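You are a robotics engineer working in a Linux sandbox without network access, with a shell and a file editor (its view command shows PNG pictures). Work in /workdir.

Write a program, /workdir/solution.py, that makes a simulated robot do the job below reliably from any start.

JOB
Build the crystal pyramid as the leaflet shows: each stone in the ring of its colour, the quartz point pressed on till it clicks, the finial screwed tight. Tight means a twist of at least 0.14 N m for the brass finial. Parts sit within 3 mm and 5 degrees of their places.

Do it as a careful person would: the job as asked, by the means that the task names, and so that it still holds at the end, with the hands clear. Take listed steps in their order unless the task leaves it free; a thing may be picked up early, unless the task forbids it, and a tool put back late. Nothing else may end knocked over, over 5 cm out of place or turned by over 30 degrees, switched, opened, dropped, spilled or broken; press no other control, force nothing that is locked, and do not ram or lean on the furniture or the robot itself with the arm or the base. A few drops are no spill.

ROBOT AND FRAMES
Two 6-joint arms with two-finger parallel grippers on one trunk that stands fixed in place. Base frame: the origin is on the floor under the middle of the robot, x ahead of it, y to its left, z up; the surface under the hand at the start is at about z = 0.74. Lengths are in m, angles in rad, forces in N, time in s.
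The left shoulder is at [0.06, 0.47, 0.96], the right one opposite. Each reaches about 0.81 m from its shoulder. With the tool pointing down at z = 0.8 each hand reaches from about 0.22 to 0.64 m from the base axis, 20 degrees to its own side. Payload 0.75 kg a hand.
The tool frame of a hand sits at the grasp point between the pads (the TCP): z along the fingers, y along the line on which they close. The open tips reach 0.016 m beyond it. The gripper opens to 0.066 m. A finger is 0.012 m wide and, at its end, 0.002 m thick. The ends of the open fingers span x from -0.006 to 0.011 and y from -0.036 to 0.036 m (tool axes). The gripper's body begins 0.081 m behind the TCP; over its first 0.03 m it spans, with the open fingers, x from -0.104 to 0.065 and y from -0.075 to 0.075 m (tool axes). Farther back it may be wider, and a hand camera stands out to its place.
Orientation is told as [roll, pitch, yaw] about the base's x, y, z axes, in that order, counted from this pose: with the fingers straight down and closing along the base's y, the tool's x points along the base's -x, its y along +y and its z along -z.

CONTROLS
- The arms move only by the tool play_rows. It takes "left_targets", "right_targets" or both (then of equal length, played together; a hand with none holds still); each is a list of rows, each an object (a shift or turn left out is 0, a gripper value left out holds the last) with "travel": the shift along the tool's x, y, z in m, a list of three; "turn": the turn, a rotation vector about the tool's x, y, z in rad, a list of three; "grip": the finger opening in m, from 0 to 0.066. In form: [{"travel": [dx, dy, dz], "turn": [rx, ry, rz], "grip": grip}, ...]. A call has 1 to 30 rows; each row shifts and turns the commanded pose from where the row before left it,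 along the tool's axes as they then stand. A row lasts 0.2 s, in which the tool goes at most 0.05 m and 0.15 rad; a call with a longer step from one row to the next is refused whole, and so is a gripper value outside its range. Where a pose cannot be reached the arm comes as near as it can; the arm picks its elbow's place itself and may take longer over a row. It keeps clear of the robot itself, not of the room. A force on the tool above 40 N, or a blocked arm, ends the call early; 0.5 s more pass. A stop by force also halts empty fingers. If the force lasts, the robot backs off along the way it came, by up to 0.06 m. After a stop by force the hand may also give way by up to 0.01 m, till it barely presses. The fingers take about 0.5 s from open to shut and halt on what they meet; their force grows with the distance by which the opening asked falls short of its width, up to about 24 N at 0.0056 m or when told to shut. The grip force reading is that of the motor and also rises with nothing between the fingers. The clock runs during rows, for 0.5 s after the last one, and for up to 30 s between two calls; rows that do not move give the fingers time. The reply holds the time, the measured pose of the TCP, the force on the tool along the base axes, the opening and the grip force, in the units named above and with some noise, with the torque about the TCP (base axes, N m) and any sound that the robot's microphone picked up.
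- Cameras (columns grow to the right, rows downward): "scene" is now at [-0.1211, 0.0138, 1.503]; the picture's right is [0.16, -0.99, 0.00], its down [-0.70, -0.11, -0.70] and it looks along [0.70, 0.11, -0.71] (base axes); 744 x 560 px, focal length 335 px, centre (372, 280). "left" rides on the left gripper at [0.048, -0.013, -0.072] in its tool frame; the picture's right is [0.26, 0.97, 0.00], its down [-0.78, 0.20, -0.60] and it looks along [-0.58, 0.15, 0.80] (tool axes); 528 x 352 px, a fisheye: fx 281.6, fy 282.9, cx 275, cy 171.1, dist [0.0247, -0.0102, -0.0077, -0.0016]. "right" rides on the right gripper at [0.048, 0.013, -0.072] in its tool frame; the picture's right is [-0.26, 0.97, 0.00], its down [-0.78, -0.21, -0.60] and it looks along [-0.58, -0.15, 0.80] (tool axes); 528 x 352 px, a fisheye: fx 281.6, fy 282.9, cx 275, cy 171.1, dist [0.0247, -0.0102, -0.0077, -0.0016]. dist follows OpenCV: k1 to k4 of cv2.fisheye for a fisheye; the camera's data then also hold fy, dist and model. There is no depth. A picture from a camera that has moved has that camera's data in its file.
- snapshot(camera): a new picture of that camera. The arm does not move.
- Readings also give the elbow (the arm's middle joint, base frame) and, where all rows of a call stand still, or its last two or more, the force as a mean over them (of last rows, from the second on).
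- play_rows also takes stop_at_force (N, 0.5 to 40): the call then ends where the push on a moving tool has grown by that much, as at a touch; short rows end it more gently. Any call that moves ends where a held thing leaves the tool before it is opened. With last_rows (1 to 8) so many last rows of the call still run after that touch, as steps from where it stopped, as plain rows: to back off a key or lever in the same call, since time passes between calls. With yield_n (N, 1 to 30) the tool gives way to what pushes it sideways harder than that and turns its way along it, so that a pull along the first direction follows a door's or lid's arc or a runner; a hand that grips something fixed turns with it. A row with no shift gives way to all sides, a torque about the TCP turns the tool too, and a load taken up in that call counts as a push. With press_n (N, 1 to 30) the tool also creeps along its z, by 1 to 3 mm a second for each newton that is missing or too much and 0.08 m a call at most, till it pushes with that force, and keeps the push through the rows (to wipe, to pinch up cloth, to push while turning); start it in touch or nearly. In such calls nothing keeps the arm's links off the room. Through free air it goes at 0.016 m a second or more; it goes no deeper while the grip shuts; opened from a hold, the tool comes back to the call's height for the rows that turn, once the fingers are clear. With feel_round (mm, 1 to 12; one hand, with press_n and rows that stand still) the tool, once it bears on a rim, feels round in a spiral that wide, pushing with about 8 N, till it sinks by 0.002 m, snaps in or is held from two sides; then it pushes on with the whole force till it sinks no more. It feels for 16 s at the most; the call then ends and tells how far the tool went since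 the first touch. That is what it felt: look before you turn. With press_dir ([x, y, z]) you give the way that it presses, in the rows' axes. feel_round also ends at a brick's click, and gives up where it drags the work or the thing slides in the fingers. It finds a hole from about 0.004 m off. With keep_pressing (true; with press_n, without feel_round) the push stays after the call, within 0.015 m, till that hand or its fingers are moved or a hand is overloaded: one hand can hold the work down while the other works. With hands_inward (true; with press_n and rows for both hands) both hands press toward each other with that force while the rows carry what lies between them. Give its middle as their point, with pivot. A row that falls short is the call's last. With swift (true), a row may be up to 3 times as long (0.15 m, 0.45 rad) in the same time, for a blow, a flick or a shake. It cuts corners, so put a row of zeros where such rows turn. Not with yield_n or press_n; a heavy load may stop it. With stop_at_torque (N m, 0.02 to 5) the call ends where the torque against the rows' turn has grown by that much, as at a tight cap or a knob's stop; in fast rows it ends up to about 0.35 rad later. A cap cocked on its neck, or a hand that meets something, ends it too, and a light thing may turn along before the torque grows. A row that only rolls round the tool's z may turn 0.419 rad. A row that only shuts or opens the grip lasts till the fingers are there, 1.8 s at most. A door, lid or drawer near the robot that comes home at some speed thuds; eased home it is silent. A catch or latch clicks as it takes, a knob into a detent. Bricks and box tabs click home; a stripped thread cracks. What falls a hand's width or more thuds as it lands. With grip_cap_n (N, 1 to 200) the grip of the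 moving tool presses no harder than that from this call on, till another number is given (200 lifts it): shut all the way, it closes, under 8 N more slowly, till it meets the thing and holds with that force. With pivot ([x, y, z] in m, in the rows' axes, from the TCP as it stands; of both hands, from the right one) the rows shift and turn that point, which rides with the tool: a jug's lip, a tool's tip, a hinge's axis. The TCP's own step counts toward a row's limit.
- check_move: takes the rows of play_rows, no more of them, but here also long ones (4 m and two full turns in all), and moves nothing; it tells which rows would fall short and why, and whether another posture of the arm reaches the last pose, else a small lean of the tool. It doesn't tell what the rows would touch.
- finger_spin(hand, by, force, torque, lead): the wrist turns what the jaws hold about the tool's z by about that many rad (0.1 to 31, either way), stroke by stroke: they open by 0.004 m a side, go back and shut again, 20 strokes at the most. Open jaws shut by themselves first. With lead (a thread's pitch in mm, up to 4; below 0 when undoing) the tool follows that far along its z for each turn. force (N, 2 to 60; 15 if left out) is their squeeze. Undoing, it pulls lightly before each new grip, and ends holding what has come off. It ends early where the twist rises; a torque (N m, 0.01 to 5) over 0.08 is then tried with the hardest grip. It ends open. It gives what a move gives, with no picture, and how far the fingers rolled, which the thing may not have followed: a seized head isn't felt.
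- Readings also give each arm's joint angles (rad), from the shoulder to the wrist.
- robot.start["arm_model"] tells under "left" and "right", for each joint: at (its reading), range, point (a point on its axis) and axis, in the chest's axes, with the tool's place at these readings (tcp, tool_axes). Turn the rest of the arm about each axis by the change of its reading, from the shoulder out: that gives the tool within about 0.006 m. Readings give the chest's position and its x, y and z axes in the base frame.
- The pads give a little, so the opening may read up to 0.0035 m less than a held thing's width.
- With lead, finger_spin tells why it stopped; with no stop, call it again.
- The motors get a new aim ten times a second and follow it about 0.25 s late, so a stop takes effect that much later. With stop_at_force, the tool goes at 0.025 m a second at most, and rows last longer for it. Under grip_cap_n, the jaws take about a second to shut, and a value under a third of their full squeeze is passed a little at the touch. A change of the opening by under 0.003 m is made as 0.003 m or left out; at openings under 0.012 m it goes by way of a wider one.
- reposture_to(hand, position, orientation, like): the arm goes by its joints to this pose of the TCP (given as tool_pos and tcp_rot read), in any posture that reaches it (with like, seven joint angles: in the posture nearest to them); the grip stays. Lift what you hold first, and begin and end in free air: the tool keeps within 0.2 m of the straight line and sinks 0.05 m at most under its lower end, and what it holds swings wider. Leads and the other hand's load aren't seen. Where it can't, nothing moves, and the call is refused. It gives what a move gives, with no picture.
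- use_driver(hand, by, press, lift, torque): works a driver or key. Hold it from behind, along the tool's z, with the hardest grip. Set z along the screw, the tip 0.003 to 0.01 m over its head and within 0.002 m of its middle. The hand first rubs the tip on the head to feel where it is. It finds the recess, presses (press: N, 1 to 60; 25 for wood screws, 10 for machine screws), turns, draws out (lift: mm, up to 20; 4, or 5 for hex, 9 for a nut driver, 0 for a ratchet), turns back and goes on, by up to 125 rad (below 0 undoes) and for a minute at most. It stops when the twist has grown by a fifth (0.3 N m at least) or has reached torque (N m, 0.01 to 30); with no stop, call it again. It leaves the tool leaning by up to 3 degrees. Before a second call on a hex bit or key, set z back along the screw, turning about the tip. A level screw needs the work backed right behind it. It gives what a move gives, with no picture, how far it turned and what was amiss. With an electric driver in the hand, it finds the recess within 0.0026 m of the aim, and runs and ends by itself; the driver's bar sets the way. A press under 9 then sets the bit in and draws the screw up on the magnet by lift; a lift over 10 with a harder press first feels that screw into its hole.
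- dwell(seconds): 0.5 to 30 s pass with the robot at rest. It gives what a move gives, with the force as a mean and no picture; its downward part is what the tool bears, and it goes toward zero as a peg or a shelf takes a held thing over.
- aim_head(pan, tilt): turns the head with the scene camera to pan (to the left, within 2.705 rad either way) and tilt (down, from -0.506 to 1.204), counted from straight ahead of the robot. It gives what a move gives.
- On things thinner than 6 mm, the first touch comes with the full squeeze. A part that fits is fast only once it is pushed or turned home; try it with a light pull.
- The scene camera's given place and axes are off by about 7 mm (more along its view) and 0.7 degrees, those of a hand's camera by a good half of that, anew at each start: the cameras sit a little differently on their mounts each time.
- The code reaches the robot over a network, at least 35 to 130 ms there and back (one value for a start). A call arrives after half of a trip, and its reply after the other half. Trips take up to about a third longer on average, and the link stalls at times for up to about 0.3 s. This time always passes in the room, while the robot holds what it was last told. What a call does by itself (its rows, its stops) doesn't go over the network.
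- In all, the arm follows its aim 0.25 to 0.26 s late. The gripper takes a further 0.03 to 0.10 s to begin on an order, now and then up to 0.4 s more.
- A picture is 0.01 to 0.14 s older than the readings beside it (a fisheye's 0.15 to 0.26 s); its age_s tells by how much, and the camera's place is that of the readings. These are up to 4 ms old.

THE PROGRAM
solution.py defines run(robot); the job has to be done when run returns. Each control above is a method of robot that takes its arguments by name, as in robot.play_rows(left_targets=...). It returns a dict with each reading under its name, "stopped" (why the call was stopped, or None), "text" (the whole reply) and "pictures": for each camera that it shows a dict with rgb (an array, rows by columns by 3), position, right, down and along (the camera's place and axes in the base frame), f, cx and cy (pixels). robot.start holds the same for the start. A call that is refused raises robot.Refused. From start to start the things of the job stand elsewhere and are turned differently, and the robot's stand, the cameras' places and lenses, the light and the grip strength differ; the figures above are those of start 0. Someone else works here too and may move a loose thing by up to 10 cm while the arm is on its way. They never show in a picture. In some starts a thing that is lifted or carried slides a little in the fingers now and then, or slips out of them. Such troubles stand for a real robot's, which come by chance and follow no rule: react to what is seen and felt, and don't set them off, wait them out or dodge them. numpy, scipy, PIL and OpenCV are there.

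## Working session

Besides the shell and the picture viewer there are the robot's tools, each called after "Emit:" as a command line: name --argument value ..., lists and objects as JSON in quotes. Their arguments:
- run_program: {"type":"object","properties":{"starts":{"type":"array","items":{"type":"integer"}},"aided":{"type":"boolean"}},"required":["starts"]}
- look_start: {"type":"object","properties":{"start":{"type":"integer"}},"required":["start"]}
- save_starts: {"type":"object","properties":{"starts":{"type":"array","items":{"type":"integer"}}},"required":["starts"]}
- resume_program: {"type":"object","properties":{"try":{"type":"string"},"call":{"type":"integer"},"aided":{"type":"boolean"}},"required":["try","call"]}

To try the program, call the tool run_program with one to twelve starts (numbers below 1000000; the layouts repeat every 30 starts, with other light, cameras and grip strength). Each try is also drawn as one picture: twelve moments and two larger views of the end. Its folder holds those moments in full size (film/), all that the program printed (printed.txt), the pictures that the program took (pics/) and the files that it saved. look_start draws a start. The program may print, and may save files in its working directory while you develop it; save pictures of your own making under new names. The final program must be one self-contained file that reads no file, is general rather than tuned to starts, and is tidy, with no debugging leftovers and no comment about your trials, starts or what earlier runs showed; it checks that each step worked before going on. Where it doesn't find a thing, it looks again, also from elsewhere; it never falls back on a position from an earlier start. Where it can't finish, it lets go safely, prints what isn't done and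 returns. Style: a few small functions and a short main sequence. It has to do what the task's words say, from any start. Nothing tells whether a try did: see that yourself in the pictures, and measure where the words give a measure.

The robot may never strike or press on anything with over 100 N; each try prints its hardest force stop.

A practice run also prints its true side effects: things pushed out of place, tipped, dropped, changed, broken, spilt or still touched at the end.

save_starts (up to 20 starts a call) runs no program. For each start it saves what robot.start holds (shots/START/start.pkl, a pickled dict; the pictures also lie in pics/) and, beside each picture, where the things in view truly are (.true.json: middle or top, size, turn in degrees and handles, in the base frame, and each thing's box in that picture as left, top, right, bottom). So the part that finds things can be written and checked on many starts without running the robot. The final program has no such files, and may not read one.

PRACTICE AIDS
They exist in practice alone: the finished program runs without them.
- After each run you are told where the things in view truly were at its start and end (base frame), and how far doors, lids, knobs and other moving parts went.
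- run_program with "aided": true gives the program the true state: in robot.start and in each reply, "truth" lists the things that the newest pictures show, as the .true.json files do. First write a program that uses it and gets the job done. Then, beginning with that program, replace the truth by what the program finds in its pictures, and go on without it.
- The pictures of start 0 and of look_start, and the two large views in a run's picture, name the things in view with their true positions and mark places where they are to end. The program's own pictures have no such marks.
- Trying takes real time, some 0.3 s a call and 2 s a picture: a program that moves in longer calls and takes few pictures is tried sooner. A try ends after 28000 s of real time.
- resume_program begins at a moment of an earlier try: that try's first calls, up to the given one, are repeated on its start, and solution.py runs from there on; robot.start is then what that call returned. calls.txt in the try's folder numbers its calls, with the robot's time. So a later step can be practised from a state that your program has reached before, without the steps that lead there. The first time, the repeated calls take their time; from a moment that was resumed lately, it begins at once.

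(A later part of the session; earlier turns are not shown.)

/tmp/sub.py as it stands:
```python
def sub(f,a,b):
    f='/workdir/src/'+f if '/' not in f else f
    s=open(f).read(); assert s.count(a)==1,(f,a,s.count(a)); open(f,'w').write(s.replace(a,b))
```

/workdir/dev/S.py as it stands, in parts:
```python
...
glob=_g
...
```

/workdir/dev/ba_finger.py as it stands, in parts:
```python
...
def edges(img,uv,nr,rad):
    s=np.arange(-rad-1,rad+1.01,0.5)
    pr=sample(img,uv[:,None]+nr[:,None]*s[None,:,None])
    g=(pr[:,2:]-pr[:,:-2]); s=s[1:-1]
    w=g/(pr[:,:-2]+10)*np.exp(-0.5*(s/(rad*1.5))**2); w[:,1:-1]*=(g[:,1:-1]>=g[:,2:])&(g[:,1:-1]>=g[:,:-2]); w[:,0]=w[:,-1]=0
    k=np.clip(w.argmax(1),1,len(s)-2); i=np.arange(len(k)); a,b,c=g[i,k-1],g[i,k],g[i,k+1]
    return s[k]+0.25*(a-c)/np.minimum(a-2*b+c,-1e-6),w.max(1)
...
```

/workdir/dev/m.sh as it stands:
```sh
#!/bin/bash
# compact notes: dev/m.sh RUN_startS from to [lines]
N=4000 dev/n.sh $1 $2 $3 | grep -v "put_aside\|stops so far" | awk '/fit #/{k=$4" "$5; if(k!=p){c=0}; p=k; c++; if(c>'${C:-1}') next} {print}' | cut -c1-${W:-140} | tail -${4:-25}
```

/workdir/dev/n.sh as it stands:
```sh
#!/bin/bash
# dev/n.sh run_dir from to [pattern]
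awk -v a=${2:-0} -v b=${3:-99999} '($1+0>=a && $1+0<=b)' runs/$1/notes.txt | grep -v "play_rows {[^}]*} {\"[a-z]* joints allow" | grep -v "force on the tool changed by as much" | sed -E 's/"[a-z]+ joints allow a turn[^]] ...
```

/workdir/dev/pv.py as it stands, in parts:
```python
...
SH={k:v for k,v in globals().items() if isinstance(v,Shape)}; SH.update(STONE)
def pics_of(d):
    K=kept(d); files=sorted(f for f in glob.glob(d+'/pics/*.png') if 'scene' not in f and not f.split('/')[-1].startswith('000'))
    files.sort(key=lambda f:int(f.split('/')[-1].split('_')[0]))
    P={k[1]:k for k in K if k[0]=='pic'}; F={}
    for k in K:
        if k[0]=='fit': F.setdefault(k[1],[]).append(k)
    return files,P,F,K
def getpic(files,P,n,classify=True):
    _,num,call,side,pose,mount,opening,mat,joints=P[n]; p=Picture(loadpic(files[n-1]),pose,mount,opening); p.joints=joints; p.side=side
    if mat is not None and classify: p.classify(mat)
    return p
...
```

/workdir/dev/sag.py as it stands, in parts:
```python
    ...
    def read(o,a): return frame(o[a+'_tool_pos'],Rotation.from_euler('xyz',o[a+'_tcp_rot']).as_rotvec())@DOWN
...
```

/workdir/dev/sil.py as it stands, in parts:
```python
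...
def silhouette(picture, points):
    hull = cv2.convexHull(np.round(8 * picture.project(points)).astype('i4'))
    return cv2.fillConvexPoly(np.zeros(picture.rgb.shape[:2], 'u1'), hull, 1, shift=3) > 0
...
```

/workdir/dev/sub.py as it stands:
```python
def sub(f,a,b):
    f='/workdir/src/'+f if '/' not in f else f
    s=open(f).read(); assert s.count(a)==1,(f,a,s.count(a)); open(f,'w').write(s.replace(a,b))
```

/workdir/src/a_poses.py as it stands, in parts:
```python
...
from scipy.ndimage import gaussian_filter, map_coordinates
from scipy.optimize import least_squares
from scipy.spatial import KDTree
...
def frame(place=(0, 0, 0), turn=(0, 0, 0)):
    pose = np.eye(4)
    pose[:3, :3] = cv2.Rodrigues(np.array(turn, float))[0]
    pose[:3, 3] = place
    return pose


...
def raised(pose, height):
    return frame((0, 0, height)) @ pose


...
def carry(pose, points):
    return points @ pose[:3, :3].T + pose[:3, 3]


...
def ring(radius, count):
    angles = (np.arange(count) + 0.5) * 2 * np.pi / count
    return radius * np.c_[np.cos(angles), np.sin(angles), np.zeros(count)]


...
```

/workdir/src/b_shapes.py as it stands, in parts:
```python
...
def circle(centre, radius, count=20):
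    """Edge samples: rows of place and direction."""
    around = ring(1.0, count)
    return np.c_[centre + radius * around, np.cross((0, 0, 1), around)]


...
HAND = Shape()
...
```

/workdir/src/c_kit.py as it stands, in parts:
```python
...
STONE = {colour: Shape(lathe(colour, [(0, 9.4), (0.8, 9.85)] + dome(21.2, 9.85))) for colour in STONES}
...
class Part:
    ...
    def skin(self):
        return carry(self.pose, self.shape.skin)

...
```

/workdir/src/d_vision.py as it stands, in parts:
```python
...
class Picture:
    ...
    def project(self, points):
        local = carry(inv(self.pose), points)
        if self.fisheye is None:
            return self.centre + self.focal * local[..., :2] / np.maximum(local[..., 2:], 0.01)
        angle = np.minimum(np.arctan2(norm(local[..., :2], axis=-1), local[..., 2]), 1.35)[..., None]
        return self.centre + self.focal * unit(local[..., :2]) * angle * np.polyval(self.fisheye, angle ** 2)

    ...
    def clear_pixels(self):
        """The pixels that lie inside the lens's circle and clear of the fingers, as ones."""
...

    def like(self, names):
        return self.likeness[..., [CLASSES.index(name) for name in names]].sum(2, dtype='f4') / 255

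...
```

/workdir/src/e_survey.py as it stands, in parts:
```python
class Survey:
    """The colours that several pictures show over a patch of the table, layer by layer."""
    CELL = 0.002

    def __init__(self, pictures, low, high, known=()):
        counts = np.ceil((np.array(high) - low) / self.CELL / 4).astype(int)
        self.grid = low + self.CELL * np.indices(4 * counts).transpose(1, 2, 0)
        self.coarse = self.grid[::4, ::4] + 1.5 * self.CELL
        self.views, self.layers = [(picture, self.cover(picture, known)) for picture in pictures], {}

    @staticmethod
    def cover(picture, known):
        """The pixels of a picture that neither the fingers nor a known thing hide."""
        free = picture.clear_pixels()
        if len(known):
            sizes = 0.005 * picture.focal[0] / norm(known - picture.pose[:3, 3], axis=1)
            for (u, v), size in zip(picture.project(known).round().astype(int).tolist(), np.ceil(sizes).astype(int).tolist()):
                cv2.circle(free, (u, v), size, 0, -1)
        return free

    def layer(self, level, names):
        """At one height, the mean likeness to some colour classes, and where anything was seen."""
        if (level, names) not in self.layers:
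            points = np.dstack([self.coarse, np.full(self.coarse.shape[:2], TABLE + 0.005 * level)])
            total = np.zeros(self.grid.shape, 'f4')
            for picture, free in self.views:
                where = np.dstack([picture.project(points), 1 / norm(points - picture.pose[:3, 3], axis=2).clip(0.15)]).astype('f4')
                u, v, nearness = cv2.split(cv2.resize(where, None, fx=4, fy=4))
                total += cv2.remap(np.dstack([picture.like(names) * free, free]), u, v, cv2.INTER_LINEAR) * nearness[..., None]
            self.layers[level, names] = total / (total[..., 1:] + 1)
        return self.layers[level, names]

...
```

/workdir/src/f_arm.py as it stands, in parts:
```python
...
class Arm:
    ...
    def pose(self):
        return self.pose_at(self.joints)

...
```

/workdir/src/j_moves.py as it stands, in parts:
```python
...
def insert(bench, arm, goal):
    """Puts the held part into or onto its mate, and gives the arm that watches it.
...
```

View /tmp/v.png

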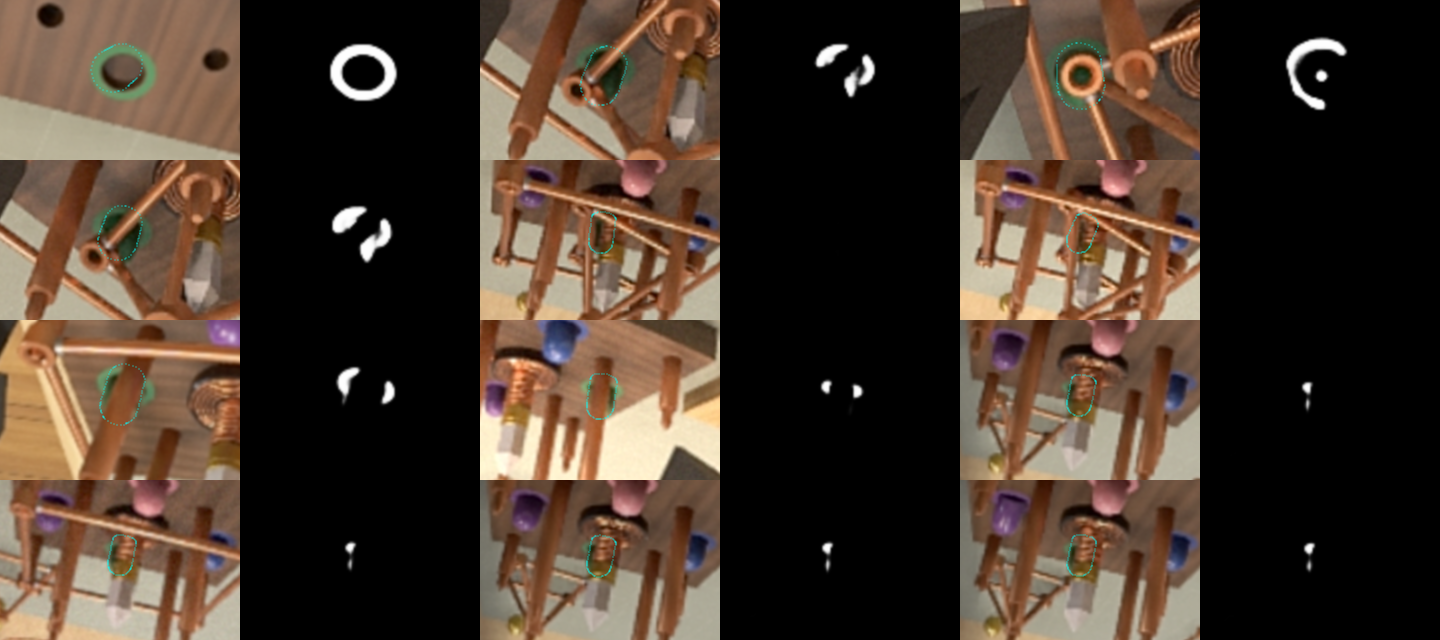

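```bash
cd /workdir && cat > dev/sil5.py <<'E'
import sys; sys.path.insert(0,'/workdir/dev')
from sil import *
def spill(pictures, shape, pose, mouth):
    stray, size = 0, 0
    for picture in pictures:
        body, inlay, near = (silhouette(picture, points) for points in (carry(pose, shape.rims[:, :3]*1.06), mouth + ring(0.0165, 24), np.r_[mouth + ring(0.03, 12), mouth + ring(0.03, 12) + (0, 0, 0.035)]))
        own = cv2.morphologyEx((picture.like(shape.colours[:1]) > 0.5).astype('u1'), cv2.MORPH_OPEN, np.ones((3, 3))) > 0
        stray, size = stray + (own & near & ~body & ~inlay).sum(), size + (own & near).sum()
    return stray / (size + 50), size
out=[]
for d in sorted(glob.glob('/workdir/runs/01[89]_start*')):
    files,P,F,K=pics_of(d); G={}
    for f in K:
        if f[0]=='fit' and f[2] in STONE and abs(f[8][0]-0.0012)<1e-9 and f[8][3]<0.03 and f[1]: G.setdefault((f[2],f[4].tobytes()),[]).append(f)
    seen={}
    for fs in G.values():
        key=(fs[0][2],tuple(f[1] for f in fs))
        if key not in seen or fs[0][5]>seen[key][0][5]: seen[key]=fs
    cache={}
    for key,fs in seen.items():
        pics=[]
        for f in fs:
            if f[1] not in cache: cache={**dict(list(cache.items())[-3:]),f[1]:getpic(files,P,f[1])}
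            p=cache[f[1]]; p.pose=f[6]; pics.append(p)
        f=fs[0]; mouth=carry(f[3],np.array([0,0,0.0095]))
        out.append((d[-12:],key,f[5],*spill(pics,STONE[f[2]],f[4],mouth),spill(pics,STONE[f[2]],f[3],mouth)[0]))
A=np.array([o[2:] for o in out]); print(len(A),np.percentile(A[:,1],[50,75,90]))
for o in sorted(out,key=lambda o:-o[3])[:34]: print(o[:2],np.array(o[2:])*(1,100,1,100))
E
python3 dev/sil5.py
```

```text
346 [0.   0.   0.01]
('019_start185', ('purple', (196, 197, 198))) [   0.34   40.2  2490.     40.24]
('019_start185', ('purple', (169, 170, 171))) [   0.48   39.98 2591.     40.1 ]
('019_start127', ('purple', (161, 162, 163))) [   0.52   12.1  2215.     12.41]
('019_start127', ('purple', (139, 140, 141))) [   0.5    11.92 2190.     12.23]
('019_start127', ('purple', (315, 316, 317))) [   0.63   11.82 2225.     13.23]
('019_start185', ('purple', (108,))) [   0.5    11.16 3479.     12.07]
('019_start127', ('purple', (93, 94, 95))) [   0.67   10.5  2168.     12.62]
('019_start127', ('purple', (293, 294, 295))) [   0.51   10.25 2223.     11.22]
('019_start127', ('purple', (128, 129, 130))) [   0.69   10.1  2157.     12.42]
('019_start127', ('purple', (227, 228, 229))) [   0.54    9.56 2219.     12.69]
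('019_start127', ('purple', (271, 272, 273))) [   0.53    9.42 2222.     10.04]
('019_start127', ('purple', (183, 184, 185))) [   0.58    9.37 2212.      9.64]
('019_start127', ('purple', (249, 250, 251))) [   0.59    8.37 2243.     11.38]
('019_start127', ('purple', (205, 206, 207))) [   0.57    8.22 2224.     11.3 ]
('018_start124', ('pink', (107, 108, 109))) [   0.7     4.56 2494.      4.01]
('018_start124', ('pink', (148, 149, 150))) [   0.74    3.15 2523.      3.73]
('018_start139', ('pink', (105, 106, 107))) [   0.71    2.85 2367.      4.84]
('018_start124', ('pink', (175, 176, 177))) [   0.77    2.4  2453.      2.32]
('018_start124', ('pink', (129, 130, 131))) [   0.8     2.3  2512.      2.85]
('018_start124', ('pink', (97,))) [   0.84    2.18 2973.      3.14]
('019_start149', ('pink', (141, 142, 143))) [   0.87    2.17 1243.      3.02]
('019_start180', ('pink', (151, 152, 153))) [   0.68    2.03 3002.      2.46]
('019_start163', ('pink', (110, 111, 112))) [   0.8     2.01 3033.      2.66]
('019_start127', ('pink', (271, 272, 273))) [   0.86    1.97 2490.      2.17]
('019_start127', ('pink', (90, 91, 92))) [   0.78    1.83 2521.      2.84]
('018_start154', ('pink', (143, 144, 145))) [   0.71    1.77 1985.      2.41]
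('018_start157', ('pink', (145, 146, 147))) [   0.71    1.68 2216.      1.99]
('018_start146', ('pink', (133, 134, 135))) [   0.82    1.58 1974.      3.01]
('019_start180', ('pink', (109, 110, 111))) [   0.69    1.56 3018.      1.76]
('019_start166', ('pink', (113, 114, 115))) [   0.81    1.53 2700.      3.02]
('018_start147', ('pink', (170, 171, 172))) [   0.78    1.47 2055.      5.37]
('018_start145', ('pink', (148, 149, 150))) [   0.69    1.44 2728.      1.12]
('019_start127', ('pink', (183, 184, 185))) [   0.86    1.42 2478.      1.42]
('019_start127', ('pink', (161, 162, 163))) [   0.83    1.4  2516.      1.75]
```

```bash
cd /workdir && cp -r src old/src5b && python3 - <<'E'
import sys; sys.path.insert(0,'dev')
from sub import sub
sub('a_poses.py','from scipy.optimize import least_squares','from scipy.optimize import differential_evolution, least_squares')
sub('d_vision.py','''    def like(self, names):''','''    def free_pixels(self, known):
        """The pixels that neither the fingers nor the points of known things hide, as ones."""
        free = self.clear_pixels()
        if len(known):
            sizes = 0.005 * self.focal[0] / norm(known - self.pose[:3, 3], axis=1)
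            for (u, v), size in zip(self.project(known).round().astype(int).tolist(), np.ceil(sizes).astype(int).tolist()):
                cv2.circle(free, (u, v), size, 0, -1)
        return free

    def silhouette(self, points):
        """Tells which pixels a convex thing with these points covers."""
        hull = cv2.convexHull(np.round(8 * self.project(points)).astype('i4'))
        return cv2.fillConvexPoly(np.zeros(self.rgb.shape[:2], 'u1'), hull, 1, shift=3) > 0

    def like(self, names):''')
s=open('src/e_survey.py').read()
a=s.index('    @staticmethod\n    def cover'); b=s.index('    def layer(')
s=s[:a]+s[b:]
s=s.replace('self.cover(picture, known)','picture.free_pixels(known)')
s=s.replace('''class Survey:''','''class Blot:
    """The colour of a stone about the mouth of its pocket. The ring there has that colour too, and counts for nothing."""

    def __init__(self, pictures, shape, mouth, known):
        self.points, self.level, self.views, self.area = shape.rims[::3, :3], mouth[2], [], 50
        for picture in pictures:
            own = picture.like(shape.colours[:1])
            inner, outer, near = (picture.silhouette(mouth + np.r_[ring(radius, 24), ring(radius, 24) + (0, 0, height)])
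                                  for radius, height in ((0.0102, 0), (0.0162, 0), (0.045, 0.035)))
            weights = (own - (1 - own) * picture.free_pixels(known)) * (inner | ~outer)
            self.views.append((picture, weights))
            self.area += weights[near & (weights > 0.3)].sum()

    def share(self, pose):
        """How much of the colour the stone covers at a pose, less what else it covers."""
        points = np.maximum(carry(pose, self.points), (-1, -1, self.level))
        return sum(weights[picture.silhouette(points)].sum() for picture, weights in self.views) / self.area

    def fit(self, guess, shift, lean):
        """The greatest share within some shift and lean of a guess, and the pose for it."""
        middle = frame(self.points.mean(0))

        def moved(change):
            return guess @ middle @ frame(shift * change[:3], (*lean * change[3:], 0)) @ inv(middle)

        best = differential_evolution(lambda change: 0.015 * change @ change - self.share(moved(change)), [(-1, 1)] * 5,
                                      maxiter=30, popsize=6, tol=0, polish=False, seed=0, x0=np.zeros(5))
        return self.share(moved(best.x)), moved(best.x)


class Survey:''')
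open('src/e_survey.py','w').write(s)
E
cat > dev/sil6.py <<'E'
import sys; sys.path.insert(0,'/workdir/dev')
from pv import *
out=[]
for d in sorted(glob.glob('/workdir/runs/%s_start*'%sys.argv[1])):
    files,P,F,K=pics_of(d); G={}
    for f in K:
        if f[0]=='fit' and f[2] in STONE and abs(f[8][0]-0.0012)<1e-9 and f[8][3]<0.03 and f[1]: G.setdefault((f[2],f[4].tobytes()),[]).append(f)
    seen={}
    for fs in G.values():
        key=(fs[0][2],tuple(f[1] for f in fs))
        if key not in seen or fs[0][5]>seen[key][0][5]: seen[key]=fs
    cache={}
    for key,fs in seen.items():
        pics=[]
        for f in fs:
            if f[1] not in cache: cache={**dict(list(cache.items())[-3:]),f[1]:getpic(files,P,f[1])}
            p=cache[f[1]]; p.pose=f[6]; pics.append(p)
        f=fs[0]; mouth=carry(f[3],np.array([0,0,0.0095]))
        known=np.concatenate([carry(T,(SH[k] if k else HAND).skin) for k,T in f[7] if k!='PLINTH'])
        B=Blot(pics,STONE[f[2]],mouth,known); sh,pose=B.fit(raised(f[3],0.004),0.012,0.55)
        out.append((d[-12:],key,f[5],B.share(f[4]),sh,sh-B.share(f[4]),B.area/1000,np.degrees(np.arccos(pose[2,2])),(pose-f[3])[2,3]*1e3))
A=np.array([o[2:] for o in out]); print(len(A),np.percentile(A[:,3],[50,75,90]),'best',np.percentile(A[:,2],[5,25,50]))
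for o in sorted(out,key=lambda o:-o[5])[:26]: print(o[:2],np.array(o[2:]))
E
(OMP_NUM_THREADS=1 python3 dev/sil6.py 018 > /tmp/a.txt 2>&1 &  OMP_NUM_THREADS=1 python3 dev/sil6.py 019 > /tmp/b.txt 2>&1; wait); head -12 /tmp/a.txt; cat /tmp/b.txt
```

```text
189 [0.05 0.09 0.14] best [0.28 0.85 0.89]
('018_start139', ('purple', (108, 109, 110))) [  0.49 -10.66  -6.19   4.47   0.1    3.01  -7.86]
('018_start139', ('green', (273, 274, 275))) [ 0.49 -5.58 -2.    3.58  0.1   9.97 -6.2 ]
('018_start143', ('green', (44, 45, 46))) [ 0.27 -6.27 -3.26  3.02  0.11  7.4  -7.81]
('018_start139', ('green', (171, 172, 173))) [ 0.72 -4.17 -1.44  2.74  0.12  6.17 -7.65]
('018_start139', ('green', (239, 240, 241))) [ 0.55 -3.89 -1.25  2.64  0.13  4.37 -7.81]
('018_start139', ('green', (307, 308, 309))) [ 0.64 -3.84 -1.21  2.63  0.13  9.16 -6.87]
('018_start124', ('purple', (110, 111, 112))) [ 0.35 -6.32 -3.78  2.54  0.14  5.1  -7.87]
('018_start139', ('green', (168, 169, 170))) [ 0.69 -3.52 -1.2   2.32  0.14  7.88 -7.67]
('018_start139', ('green', (205, 206, 207))) [ 0.52 -2.61 -0.82  1.8   0.16  5.53 -7.81]
('018_start139', ('blue', (304, 305, 306))) [ 0.7  -0.31  0.15  0.46  0.3  21.41 -1.98]
('018_start139', ('blue', (202, 203, 204))) [ 0.66  0.14  0.46  0.32  0.3  30.43  4.32]
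157 [0.05 0.08 0.14] best [0.81 0.87 0.9 ]
('019_start185', ('purple', (196, 197, 198))) [ 0.34 -0.07  0.78  0.85  1.65 31.57  9.5 ]
('019_start185', ('purple', (169, 170, 171))) [ 0.48 -0.05  0.75  0.8   1.72 31.5   9.36]
('019_start127', ('purple', (315, 316, 317))) [ 0.63  0.65  0.93  0.28  1.38 32.83  3.91]
('019_start185', ('purple', (108,))) [ 0.5   0.69  0.96  0.28  2.15 26.12  6.79]
('019_start127', ('purple', (227, 228, 229))) [ 0.54  0.66  0.93  0.27  1.35 32.21  4.28]
('019_start127', ('purple', (93, 94, 95))) [ 0.67  0.67  0.94  0.27  1.31 32.34  4.76]
('019_start127', ('purple', (205, 206, 207))) [ 0.57  0.66  0.93  0.27  1.31 31.47  3.58]
('019_start127', ('purple', (293, 294, 295))) [ 0.51  0.67  0.94  0.27  1.33 31.53  3.95]
('019_start127', ('purple', (139, 140, 141))) [ 0.5   0.67  0.93  0.26  1.33 30.85  4.35]
('019_start127', ('purple', (128, 129, 130))) [ 0.69  0.68  0.94  0.26  1.32 31.64  4.77]
('019_start127', ('purple', (161, 162, 163))) [ 0.52  0.68  0.93  0.25  1.34 31.27  4.1 ]
('019_start127', ('purple', (249, 250, 251))) [ 0.59  0.68  0.92  0.24  1.35 31.37  3.66]
('019_start181', ('purple', (137,))) [ 0.86  0.6   0.84  0.24  1.   23.55  3.39]
('019_start127', ('purple', (183, 184, 185))) [ 0.58  0.7   0.93  0.23  1.28 28.21  2.36]
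('019_start127', ('purple', (271, 272, 273))) [ 0.53  0.7   0.92  0.22  1.3  27.88  4.25]
('019_start127', ('pink', (128, 129, 130))) [ 0.8   0.69  0.82  0.14  1.28 21.03  7.11]
('019_start127', ('pink', (271, 272, 273))) [ 0.86  0.65  0.78  0.14  1.19 25.24  6.43]
('019_start127', ('pink', (183, 184, 185))) [ 0.86  0.66  0.79  0.13  1.12 23.69  4.64]
('019_start127', ('pink', (205, 206, 207))) [ 0.76  0.69  0.82  0.13  1.08 23.77  5.16]
('019_start127', ('pink', (293, 294, 295))) [ 0.84  0.69  0.82  0.13  1.15 26.39  6.91]
('019_start127', ('pink', (249, 250, 251))) [ 0.87  0.71  0.83  0.12  1.14 23.41  5.59]
('019_start127', ('pink', (161, 162, 163))) [ 0.83  0.69  0.82  0.12  1.17 24.68  7.14]
('019_start182', ('purple', (100,))) [0.84 0.83 0.95 0.12 1.13 4.69 3.06]
('019_start127', ('pink', (139, 140, 141))) [ 0.87  0.7   0.82  0.11  1.16 22.89  5.55]
('019_start127', ('pink', (77,))) [ 0.85  0.76  0.87  0.11  1.31 13.97  2.31]
('019_start127', ('pink', (227, 228, 229))) [ 0.86  0.7   0.81  0.11  1.19 24.89  5.85]
```

```bash
cd /workdir && python3 - <<'E'
import sys; sys.path.insert(0,'dev')
s=open('src/e_survey.py').read()
a=s.index('class Blot:'); b=s.index('    def fit(self, guess')
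s=s[:a]+'''class Blot:
    """The colour of a stone about the mouth of its pocket. The ring there has that colour too, and counts for nothing."""

    def __init__(self, pictures, shape, mouth, known):
        self.points, self.level, self.views, self.area = shape.rims[::3, :3], mouth[2], [], 50
        for picture in pictures:
            own = cv2.morphologyEx(picture.like(shape.colours[:1]), cv2.MORPH_OPEN, np.ones((3, 3)))
            pocket, inlay, near = (picture.silhouette(mouth + np.r_[ring(radius, 24), ring(radius, 24) + (0, 0, height)])
                                   for radius, height in ((0.0102, 0), (0.0162, 0), (0.04, 0.035)))
            weights = (own - (1 - own) * picture.free_pixels(known)) * (pocket | ~inlay)
            self.views.append((picture, weights, pocket))
            self.area += weights[near & (weights > 0.3)].sum()

    def share(self, pose):
        """How much of the colour the stone covers at a pose, less what else it covers."""
        points = carry(pose, self.points)
        above = np.maximum(points, (-1, -1, self.level))
        return sum(weights[picture.silhouette(above) | picture.silhouette(points) & pocket].sum() for picture, weights, pocket in self.views) / self.area

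'''+s[b:]
open('src/e_survey.py','w').write(s)
E
sed -i 's/for o in sorted(out,key=lambda o:-o\[5\])\[:26\]/for o in sorted([o for o in out if o[4]>0.4],key=lambda o:-o[5])[:26]/' dev/sil6.py
(OMP_NUM_THREADS=1 python3 dev/sil6.py 018 > /tmp/a.txt 2>&1 &  OMP_NUM_THREADS=1 python3 dev/sil6.py 019 > /tmp/b.txt 2>&1; wait); head -9 /tmp/a.txt; sed -n '1,3p;11,22p' /tmp/b.txt
```

```text
189 [0.04 0.07 0.12] best [0.18 0.86 0.91]
('018_start139', ('blue', (236, 237, 238))) [ 0.71  0.08  0.4   0.32  0.29 31.3  13.07]
('018_start139', ('blue', (168, 169, 170))) [ 0.7   0.12  0.42  0.3   0.32 31.26 14.79]
('018_start139', ('blue', (270, 271, 272))) [ 0.78  0.25  0.48  0.23  0.32 39.29 13.38]
('018_start127', ('pink', (80,))) [ 0.89  0.7   0.92  0.22  1.32 30.65  5.72]
('018_start157', ('purple', (100,))) [ 0.84  0.67  0.84  0.17  0.98 31.98  3.28]
('018_start147', ('pink', (132, 133, 134))) [ 0.78  0.73  0.87  0.13  0.85 20.89  4.96]
('018_start154', ('purple', (133,))) [ 0.87  0.53  0.66  0.13  0.92  9.73 10.86]
('018_start127', ('blue', (76,))) [ 0.87  0.82  0.94  0.12  1.18 13.62 -0.33]
157 [0.04 0.06 0.15] best [0.83 0.88 0.91]
('019_start185', ('purple', (196, 197, 198))) [ 0.34 -0.07  0.79  0.87  1.62 31.73  9.71]
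('019_start185', ('purple', (169, 170, 171))) [ 0.48 -0.04  0.76  0.8   1.68 31.57  8.21]
('019_start127', ('purple', (161, 162, 163))) [ 0.52  0.7   0.93  0.22  1.32 32.16  4.61]
('019_start127', ('purple', (293, 294, 295))) [ 0.51  0.72  0.94  0.22  1.32 31.95  3.89]
('019_start127', ('purple', (128, 129, 130))) [ 0.69  0.72  0.93  0.21  1.3  29.86  5.02]
('019_start127', ('purple', (249, 250, 251))) [ 0.59  0.73  0.93  0.2   1.33 31.65  4.69]
('019_start127', ('purple', (183, 184, 185))) [ 0.58  0.74  0.93  0.19  1.27 28.16  2.28]
('019_start127', ('purple', (271, 272, 273))) [ 0.53  0.74  0.92  0.18  1.29 27.51  4.38]
('019_start170', ('blue', (86,))) [0.85 0.74 0.9  0.16 1.19 2.52 7.93]
('019_start127', ('pink', (77,))) [ 0.85  0.77  0.93  0.15  1.2  31.83  5.37]
('019_start149', ('pink', (101,))) [ 0.88  0.8   0.93  0.13  0.99 25.15  6.05]
('019_start127', ('pink', (271, 272, 273))) [ 0.86  0.7   0.83  0.12  1.1  28.86  7.97]
('019_start127', ('pink', (205, 206, 207))) [ 0.76  0.73  0.85  0.12  1.01 26.2  14.34]
('019_start127', ('pink', (183, 184, 185))) [ 0.86  0.71  0.82  0.11  1.04 25.06 13.62]
```

```bash
cd /workdir && echo lenient; grep -H "FITTED \[ *-\?0\. *-\?0\. *-\?0\. *-\?0\. *-\?0\. *-\?0\.\]" runs/01[89]_*/notes.txt | awk '{print $1,$(NF-8),$(NF-7)}' | cut -c6-60 | sed 's/.notes.txt:[0-9]*//' | sort | uniq -c | sort -k2 | head -50; echo; python3 - <<'E'
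import glob,re
for d in sorted(glob.glob('/workdir/runs/01[89]_start*')):
    ins=False; part=''; out={}
    for l in open(d+'/notes.txt'):
        w=l.split()
        if len(w)<4: continue
        if w[2]=='fit_part': part=w[3]
        if w[2]=='insert': ins=part=='finial'
        if w[2] in('screw_tight','TROUBLE'): ins=False
        if ins and w[2]=='fit' and w[4]=='PYRAMID': out[w[3]]=max(out.get(w[3],''),w[5]+w[6])
    print(d[-12:],' '.join(k+v for k,v in out.items())[:150])
E
```

```text
lenient
      5 018_start139 quartz point
      3 019_start166 frame FITTED
      6 019_start166 pyramid frame
      1 019_start185 purple stone

018_start124 #194q0.75c0.94 #195q0.73c0.96
018_start127 
018_start139 
018_start141 #153q0.73c0.96 #154q0.77c0.95
018_start142 #163q0.70c0.94 #164q0.74c0.97
018_start143 #203q0.74c0.93 #204q0.77c0.93
018_start145 #164q0.73c0.98 #165q0.74c0.98
018_start146 #161q0.77c0.95 #162q0.83c0.84
018_start147 #225q0.79c0.98 #226q0.81c0.95
018_start149 #207q0.79c0.95 #208q0.80c0.94
018_start154 #193q0.83c0.97 #194q0.80c0.98
018_start157 #167q0.70c0.96 #168q0.75c0.97
019_start127 
019_start139 
019_start149 #194q0.69c0.95 #195q0.67c0.93
019_start159 #178q0.77c0.92 #179q0.69c0.94 #181q0.85c0.95 #182q0.78c0.95 #184q0.83c0.97 #185q0.79c0.95
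019_start163 #126q0.74c0.98 #127q0.76c0.98
019_start166 #209q0.84c0.90 #210q0.57c0.83 #212q0.58c0.81 #213q0.59c0.82 #215q0.62c0.75 #216q0.53c0.85
019_start170 #143q0.74c0.94 #144q0.75c0.96
019_start178 
019_start180 #167q0.72c0.95 #168q0.72c0.96
019_start181 #240q0.79c0.98 #241q0.77c0.98
019_start182 #154q0.79c0.93 #155q0.73c0.95 #157q0.79c0.93 #158q0.79c0.93
019_start185 #209q0.80c0.94 #210q0.80c0.96
```

```bash
cd /workdir && C=1 W=170 dev/m.sh 019_start166 967 1130 300 | grep -v "fit #.*\(PLINTH\|POST\|TIE\|green\|QUARTZ\|blue\|pink\|purple\)" | head -40; ls dev
```

```text
 967 1938 touch MET [7.8 10. 1.5] z 173.78 [1.4 0.5 3.6]
 967 1938 screw_tight left 
 968 1945 rolled roll (-2.1,) [-2.5 -1.4 0.6] z 174.41 [-0.5 1.5 -1. ] j6 -2.10 T -0.02 gf 33 
 970 1946 fit #217 PYRAMID q0.42 c0.73 [-0. 0.2 0.1 -6.4 0.1 -34. ]
 970 1946 fit #217 FINIAL q0.36 c0.00 [0.1 0.1 0.3 -0.3 0.6 0. ]
 974 1950 fit #218 FINIAL q0.46 c0.00 [-1.9 -2.4 3.7 13.6 -10.9 0. ]
 974 1950 check_seat finial NONE 
 974 1950 TROUBLE the finial is not to be seen
 974 1950 take_stock 
 974 1950 look_around 
 994 1996 inspect 
1000 2013 look_for finial 
1000 2013 inspect 
1010 2038 fit #232 FINIAL q0.30 c0.00 [0.5 -1.4 0.3 8.6 3. -0. ]
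1010 2038 check_seat finial NONE 
1010 2038 search finial 0.40@[288 552 753]L 0.29@[326 546 755]L 0.25@[355 569 753]L 0.22@[293 543 754]L
1020 2068 fit #234 FINIAL q0.16 c0.99 [-5.2 0.6 3.1 8. -35.6 3.5]
1028 2085 fit #236 FINIAL q0.20 c0.51 [8.8 9. 3. 37.5 72.2 63.2]
1035 2097 fit #238 FINIAL q0.25 c0.59 [-2.1 -5.8 1.1 -5.9 -140.4 -40.4]
1045 2116 fit #240 FINIAL q0.15 c0.51 [13.6 9.8 0.7 -29.5 -156.3 77.6]
1045 2116 check_seat pyramid frame FITTED [0. -0. 0. 0. 0. 0.]
1045 2116 fit_part finial 
1045 2116 TROUBLE the finial is not to be seen
1045 2116 take_stock 
1045 2116 look_around 
1065 2168 inspect 
1071 2186 look_for finial 
1071 2186 inspect 
1081 2210 fit #254 FINIAL q0.36 c0.01 [1. 0.2 0.9 -0.9 5.5 0. ]
1081 2210 check_seat finial NONE 
1081 2210 search finial 0.30@[339 546 755]L 0.22@[356 565 753]L 0.16@[311 533 754]L 0.13@[285 538 754]L
1088 2240 fit #256 FINIAL q0.16 c0.51 [10.1 3.4 9. 5.6 -122.6 25.8]
1098 2255 fit #258 FINIAL q0.22 c0.59 [-4.2 -9.9 -3.7 -59.3 -71.2 -67.7]
1103 2270 fit #260 FINIAL q0.20 c0.09 [-4.6 0. -7.1 11.7 -39.4 -29. ]
1107 2279 fit #262 FINIAL q0.23 c0.02 [7.4 -2.5 9.3 106.2 -143.9 6.6]
1107 2279 check_seat pyramid frame FITTED [-0. -0. 0. 0. 0. -0.]
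1107 2279 fit_part finial 
1107 2279 TROUBLE the finial is not to be seen
1107 2279 take_stock 
1107 2279 look_around 
S.py
ba.pkl
ba_finger.py
ba_plinth.py
base0.py
base1.py
build.py
cal10.pkl
dims.py
dry.py
ds10.py
ds7.py
entered.py
exp2.py
exp3.py
finger.pkl
found10.pkl
held.py
held_eval.py
ins.py
kin.py
land.py
lay.pkl
lay10.pkl
lay22.pkl
lay30.pkl
logwrap.py
m.sh
mont.py
n.sh
ov.py
plot.py
pv.py
qcol.py
restore.py
resume.py
rivals.py
roam_test.py
rv.py
sag.py
seat_eval.py
seatv.py
sil.py
sil2.py
sil3.py
sil4.py
sil5.py
sil6.py
slips.py
st1.py
stone_set.py
sub.py
ties.py
top.py
trace.py
traits.pkl
truth.py
views.py
vis0.py
wr.py
x_bear.py
x_probe.py
x_screw.py
x_tie.py
```

```bash
cd /workdir && python3 dev/pv.py 019_start166 227 228 229 230 231 232 s=1.2 c=3 raw=1
```

```text
(no output)
```

View /tmp/v.png

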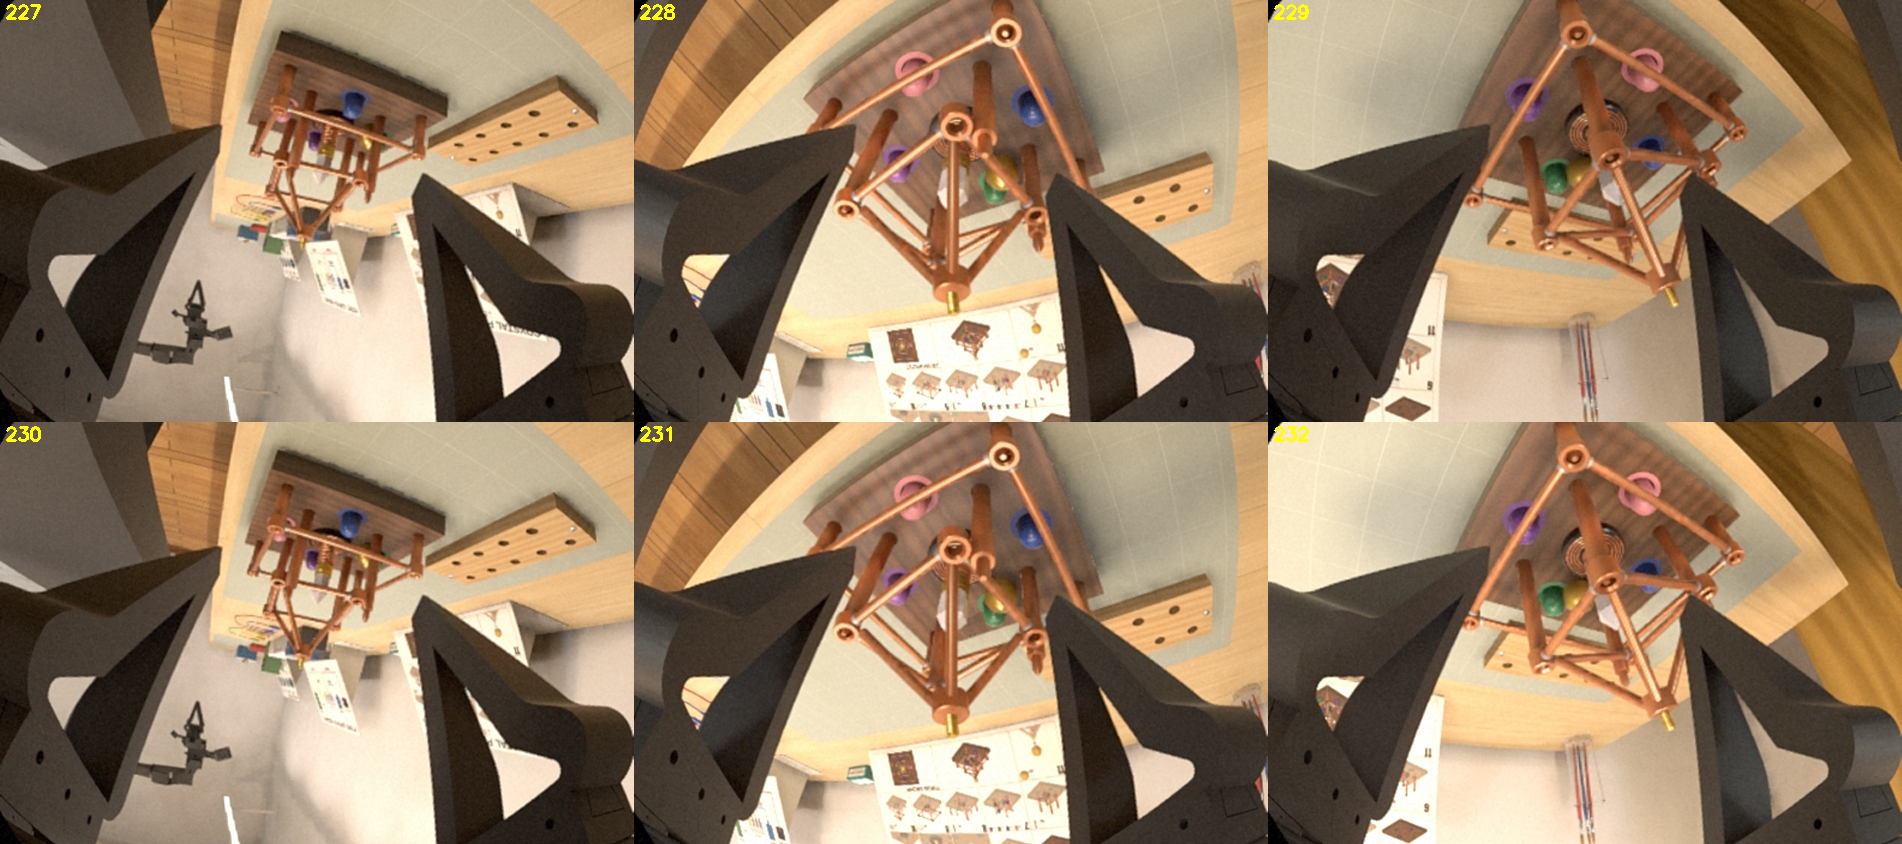

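```bash
cd /workdir && python3 - <<'E'
import sys; sys.path.insert(0,'dev')
from sub import sub
# --- stones by colour
s=open('src/e_survey.py').read()
a=s.index('class Blot:'); b=s.index('class Survey:')
s=s[:a]+'''def spill(pictures, shape, pose, mouth):
    """The share of a stone's colour about the mouth of its pocket that neither the ring nor the stone at a pose accounts for."""
    stray, total = 0, 50
    for picture in pictures:
        own = cv2.morphologyEx(picture.like(shape.colours[:1]), cv2.MORPH_OPEN, np.ones((3, 3))) > 0.5
        own &= picture.silhouette(mouth + np.r_[ring(0.03, 12), ring(0.03, 12) + (0, 0, 0.035)])
        due = picture.silhouette(carry(pose, 1.06 * shape.rims[:, :3])) | picture.silhouette(mouth + ring(0.0165, 24))
        stray, total = stray + (own & ~due).sum(), total + own.sum()
    return stray / total


def fit_colour(pictures, shape, guess, spread, mouth, known):
    """Lays a stone on its colour near its pocket, where the ring would mislead a fit to edges. Gives the share covered and the pose."""
    middle, views, total = frame(shape.skin.mean(0)), [], 50
    for picture in pictures:
        own, (pocket, inlay) = picture.like(shape.colours[:1]), (picture.silhouette(mouth + ring(radius, 24)) for radius in (0.0102, 0.0162))
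        views.append((picture, (own - (1 - own) * picture.free_pixels(known)) * (pocket | ~inlay)))
        total += views[-1][1][picture.silhouette(carry(guess @ middle, 2 * (shape.skin - middle[:3, 3])))].clip(0).sum()

    def moved(change):
        return guess @ middle @ frame(*(change * spread).reshape(2, 3)) @ inv(middle)

    def share(pose):
        points = np.maximum(carry(pose, shape.rims[::3, :3]), (-1, -1, mouth[2]))
        return sum(weights[picture.silhouette(points)].sum() for picture, weights in views) / total

    best = differential_evolution(lambda change: 0.004 * change @ change - share(moved(change)), [(-2, 2)] * 6,
                                  maxiter=40, popsize=5, tol=0, polish=False, seed=0, x0=np.zeros(6))
    return share(moved(best.x)), moved(best.x)


'''+s[b:]
open('src/e_survey.py','w').write(s)
sub('e_survey.py','''    """The colours that several pictures show over a patch of the table, layer by layer."""
    CELL = 0.002

    def __init__(self, pictures, low, high, known=()):''','''    """The colours that several pictures show over a patch of the table, layer by layer.

    Where known points lie in a picture nothing counts; if those alike in colour are given, the colour counts beside them.
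    """
    CELL = 0.002

    def __init__(self, pictures, low, high, known=(), alike=None):''')
sub('e_survey.py','''        self.views, self.layers = [(picture, picture.free_pixels(known)) for picture in pictures], {}''',
'''        self.views = [(picture, picture.free_pixels(known), picture.free_pixels(known if alike is None else alike)) for picture in pictures]
        self.layers, self.maps = {}, {}''')
sub('e_survey.py','''        if (level, names) not in self.layers:
''','''        if names not in self.maps:
            shown = [(picture.like(names) * distinct, free) for picture, free, distinct in self.views]
            self.maps = {names: [np.dstack([own, np.maximum(own, free)]) for own, free in shown]}
        if (level, names) not in self.layers:
''')
sub('e_survey.py','''            for picture, free in self.views:
''','''            for (picture, *_), shown in zip(self.views, self.maps[names]):
''')
sub('e_survey.py','''cv2.remap(np.dstack([picture.like(names) * free, free]), u, v, cv2.INTER_LINEAR)''','''cv2.remap(shown, u, v, cv2.INTER_LINEAR)''')
E
sed -n '/^class Survey/,/def gather/p' src/e_survey.py
```

```text
class Survey:
    """The colours that several pictures show over a patch of the table, layer by layer.

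    Where known points lie in a picture nothing counts; if those alike in colour are given, the colour counts beside them.
    """
    CELL = 0.002

    def __init__(self, pictures, low, high, known=(), alike=None):
        counts = np.ceil((np.array(high) - low) / self.CELL / 4).astype(int)
        self.grid = low + self.CELL * np.indices(4 * counts).transpose(1, 2, 0)
        self.coarse = self.grid[::4, ::4] + 1.5 * self.CELL
        self.views = [(picture, picture.free_pixels(known), picture.free_pixels(known if alike is None else alike)) for picture in pictures]
        self.layers, self.maps = {}, {}

    def layer(self, level, names):
        """At one height, the mean likeness to some colour classes, and where anything was seen."""
        if names not in self.maps:
            shown = [(picture.like(names) * distinct, free) for picture, free, distinct in self.views]
            self.maps = {names: [np.dstack([own, np.maximum(own, free)]) for own, free in shown]}
        if (level, names) not in self.layers:
            points = np.dstack([self.coarse, np.full(self.coarse.shape[:2], TABLE + 0.005 * level)])
            total = np.zeros(self.grid.shape, 'f4')
            for (picture, *_), shown in zip(self.views, self.maps[names]):
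                where = np.dstack([picture.project(points), 1 / norm(points - picture.pose[:3, 3], axis=2).clip(0.15)]).astype('f4')
                u, v, nearness = cv2.split(cv2.resize(where, None, fx=4, fy=4))
                total += cv2.remap(shown, u, v, cv2.INTER_LINEAR) * nearness[..., None]
            self.layers[level, names] = total / (total[..., 1:] + 1)
        return self.layers[level, names]

    def gather(self, probes, doubt):
```

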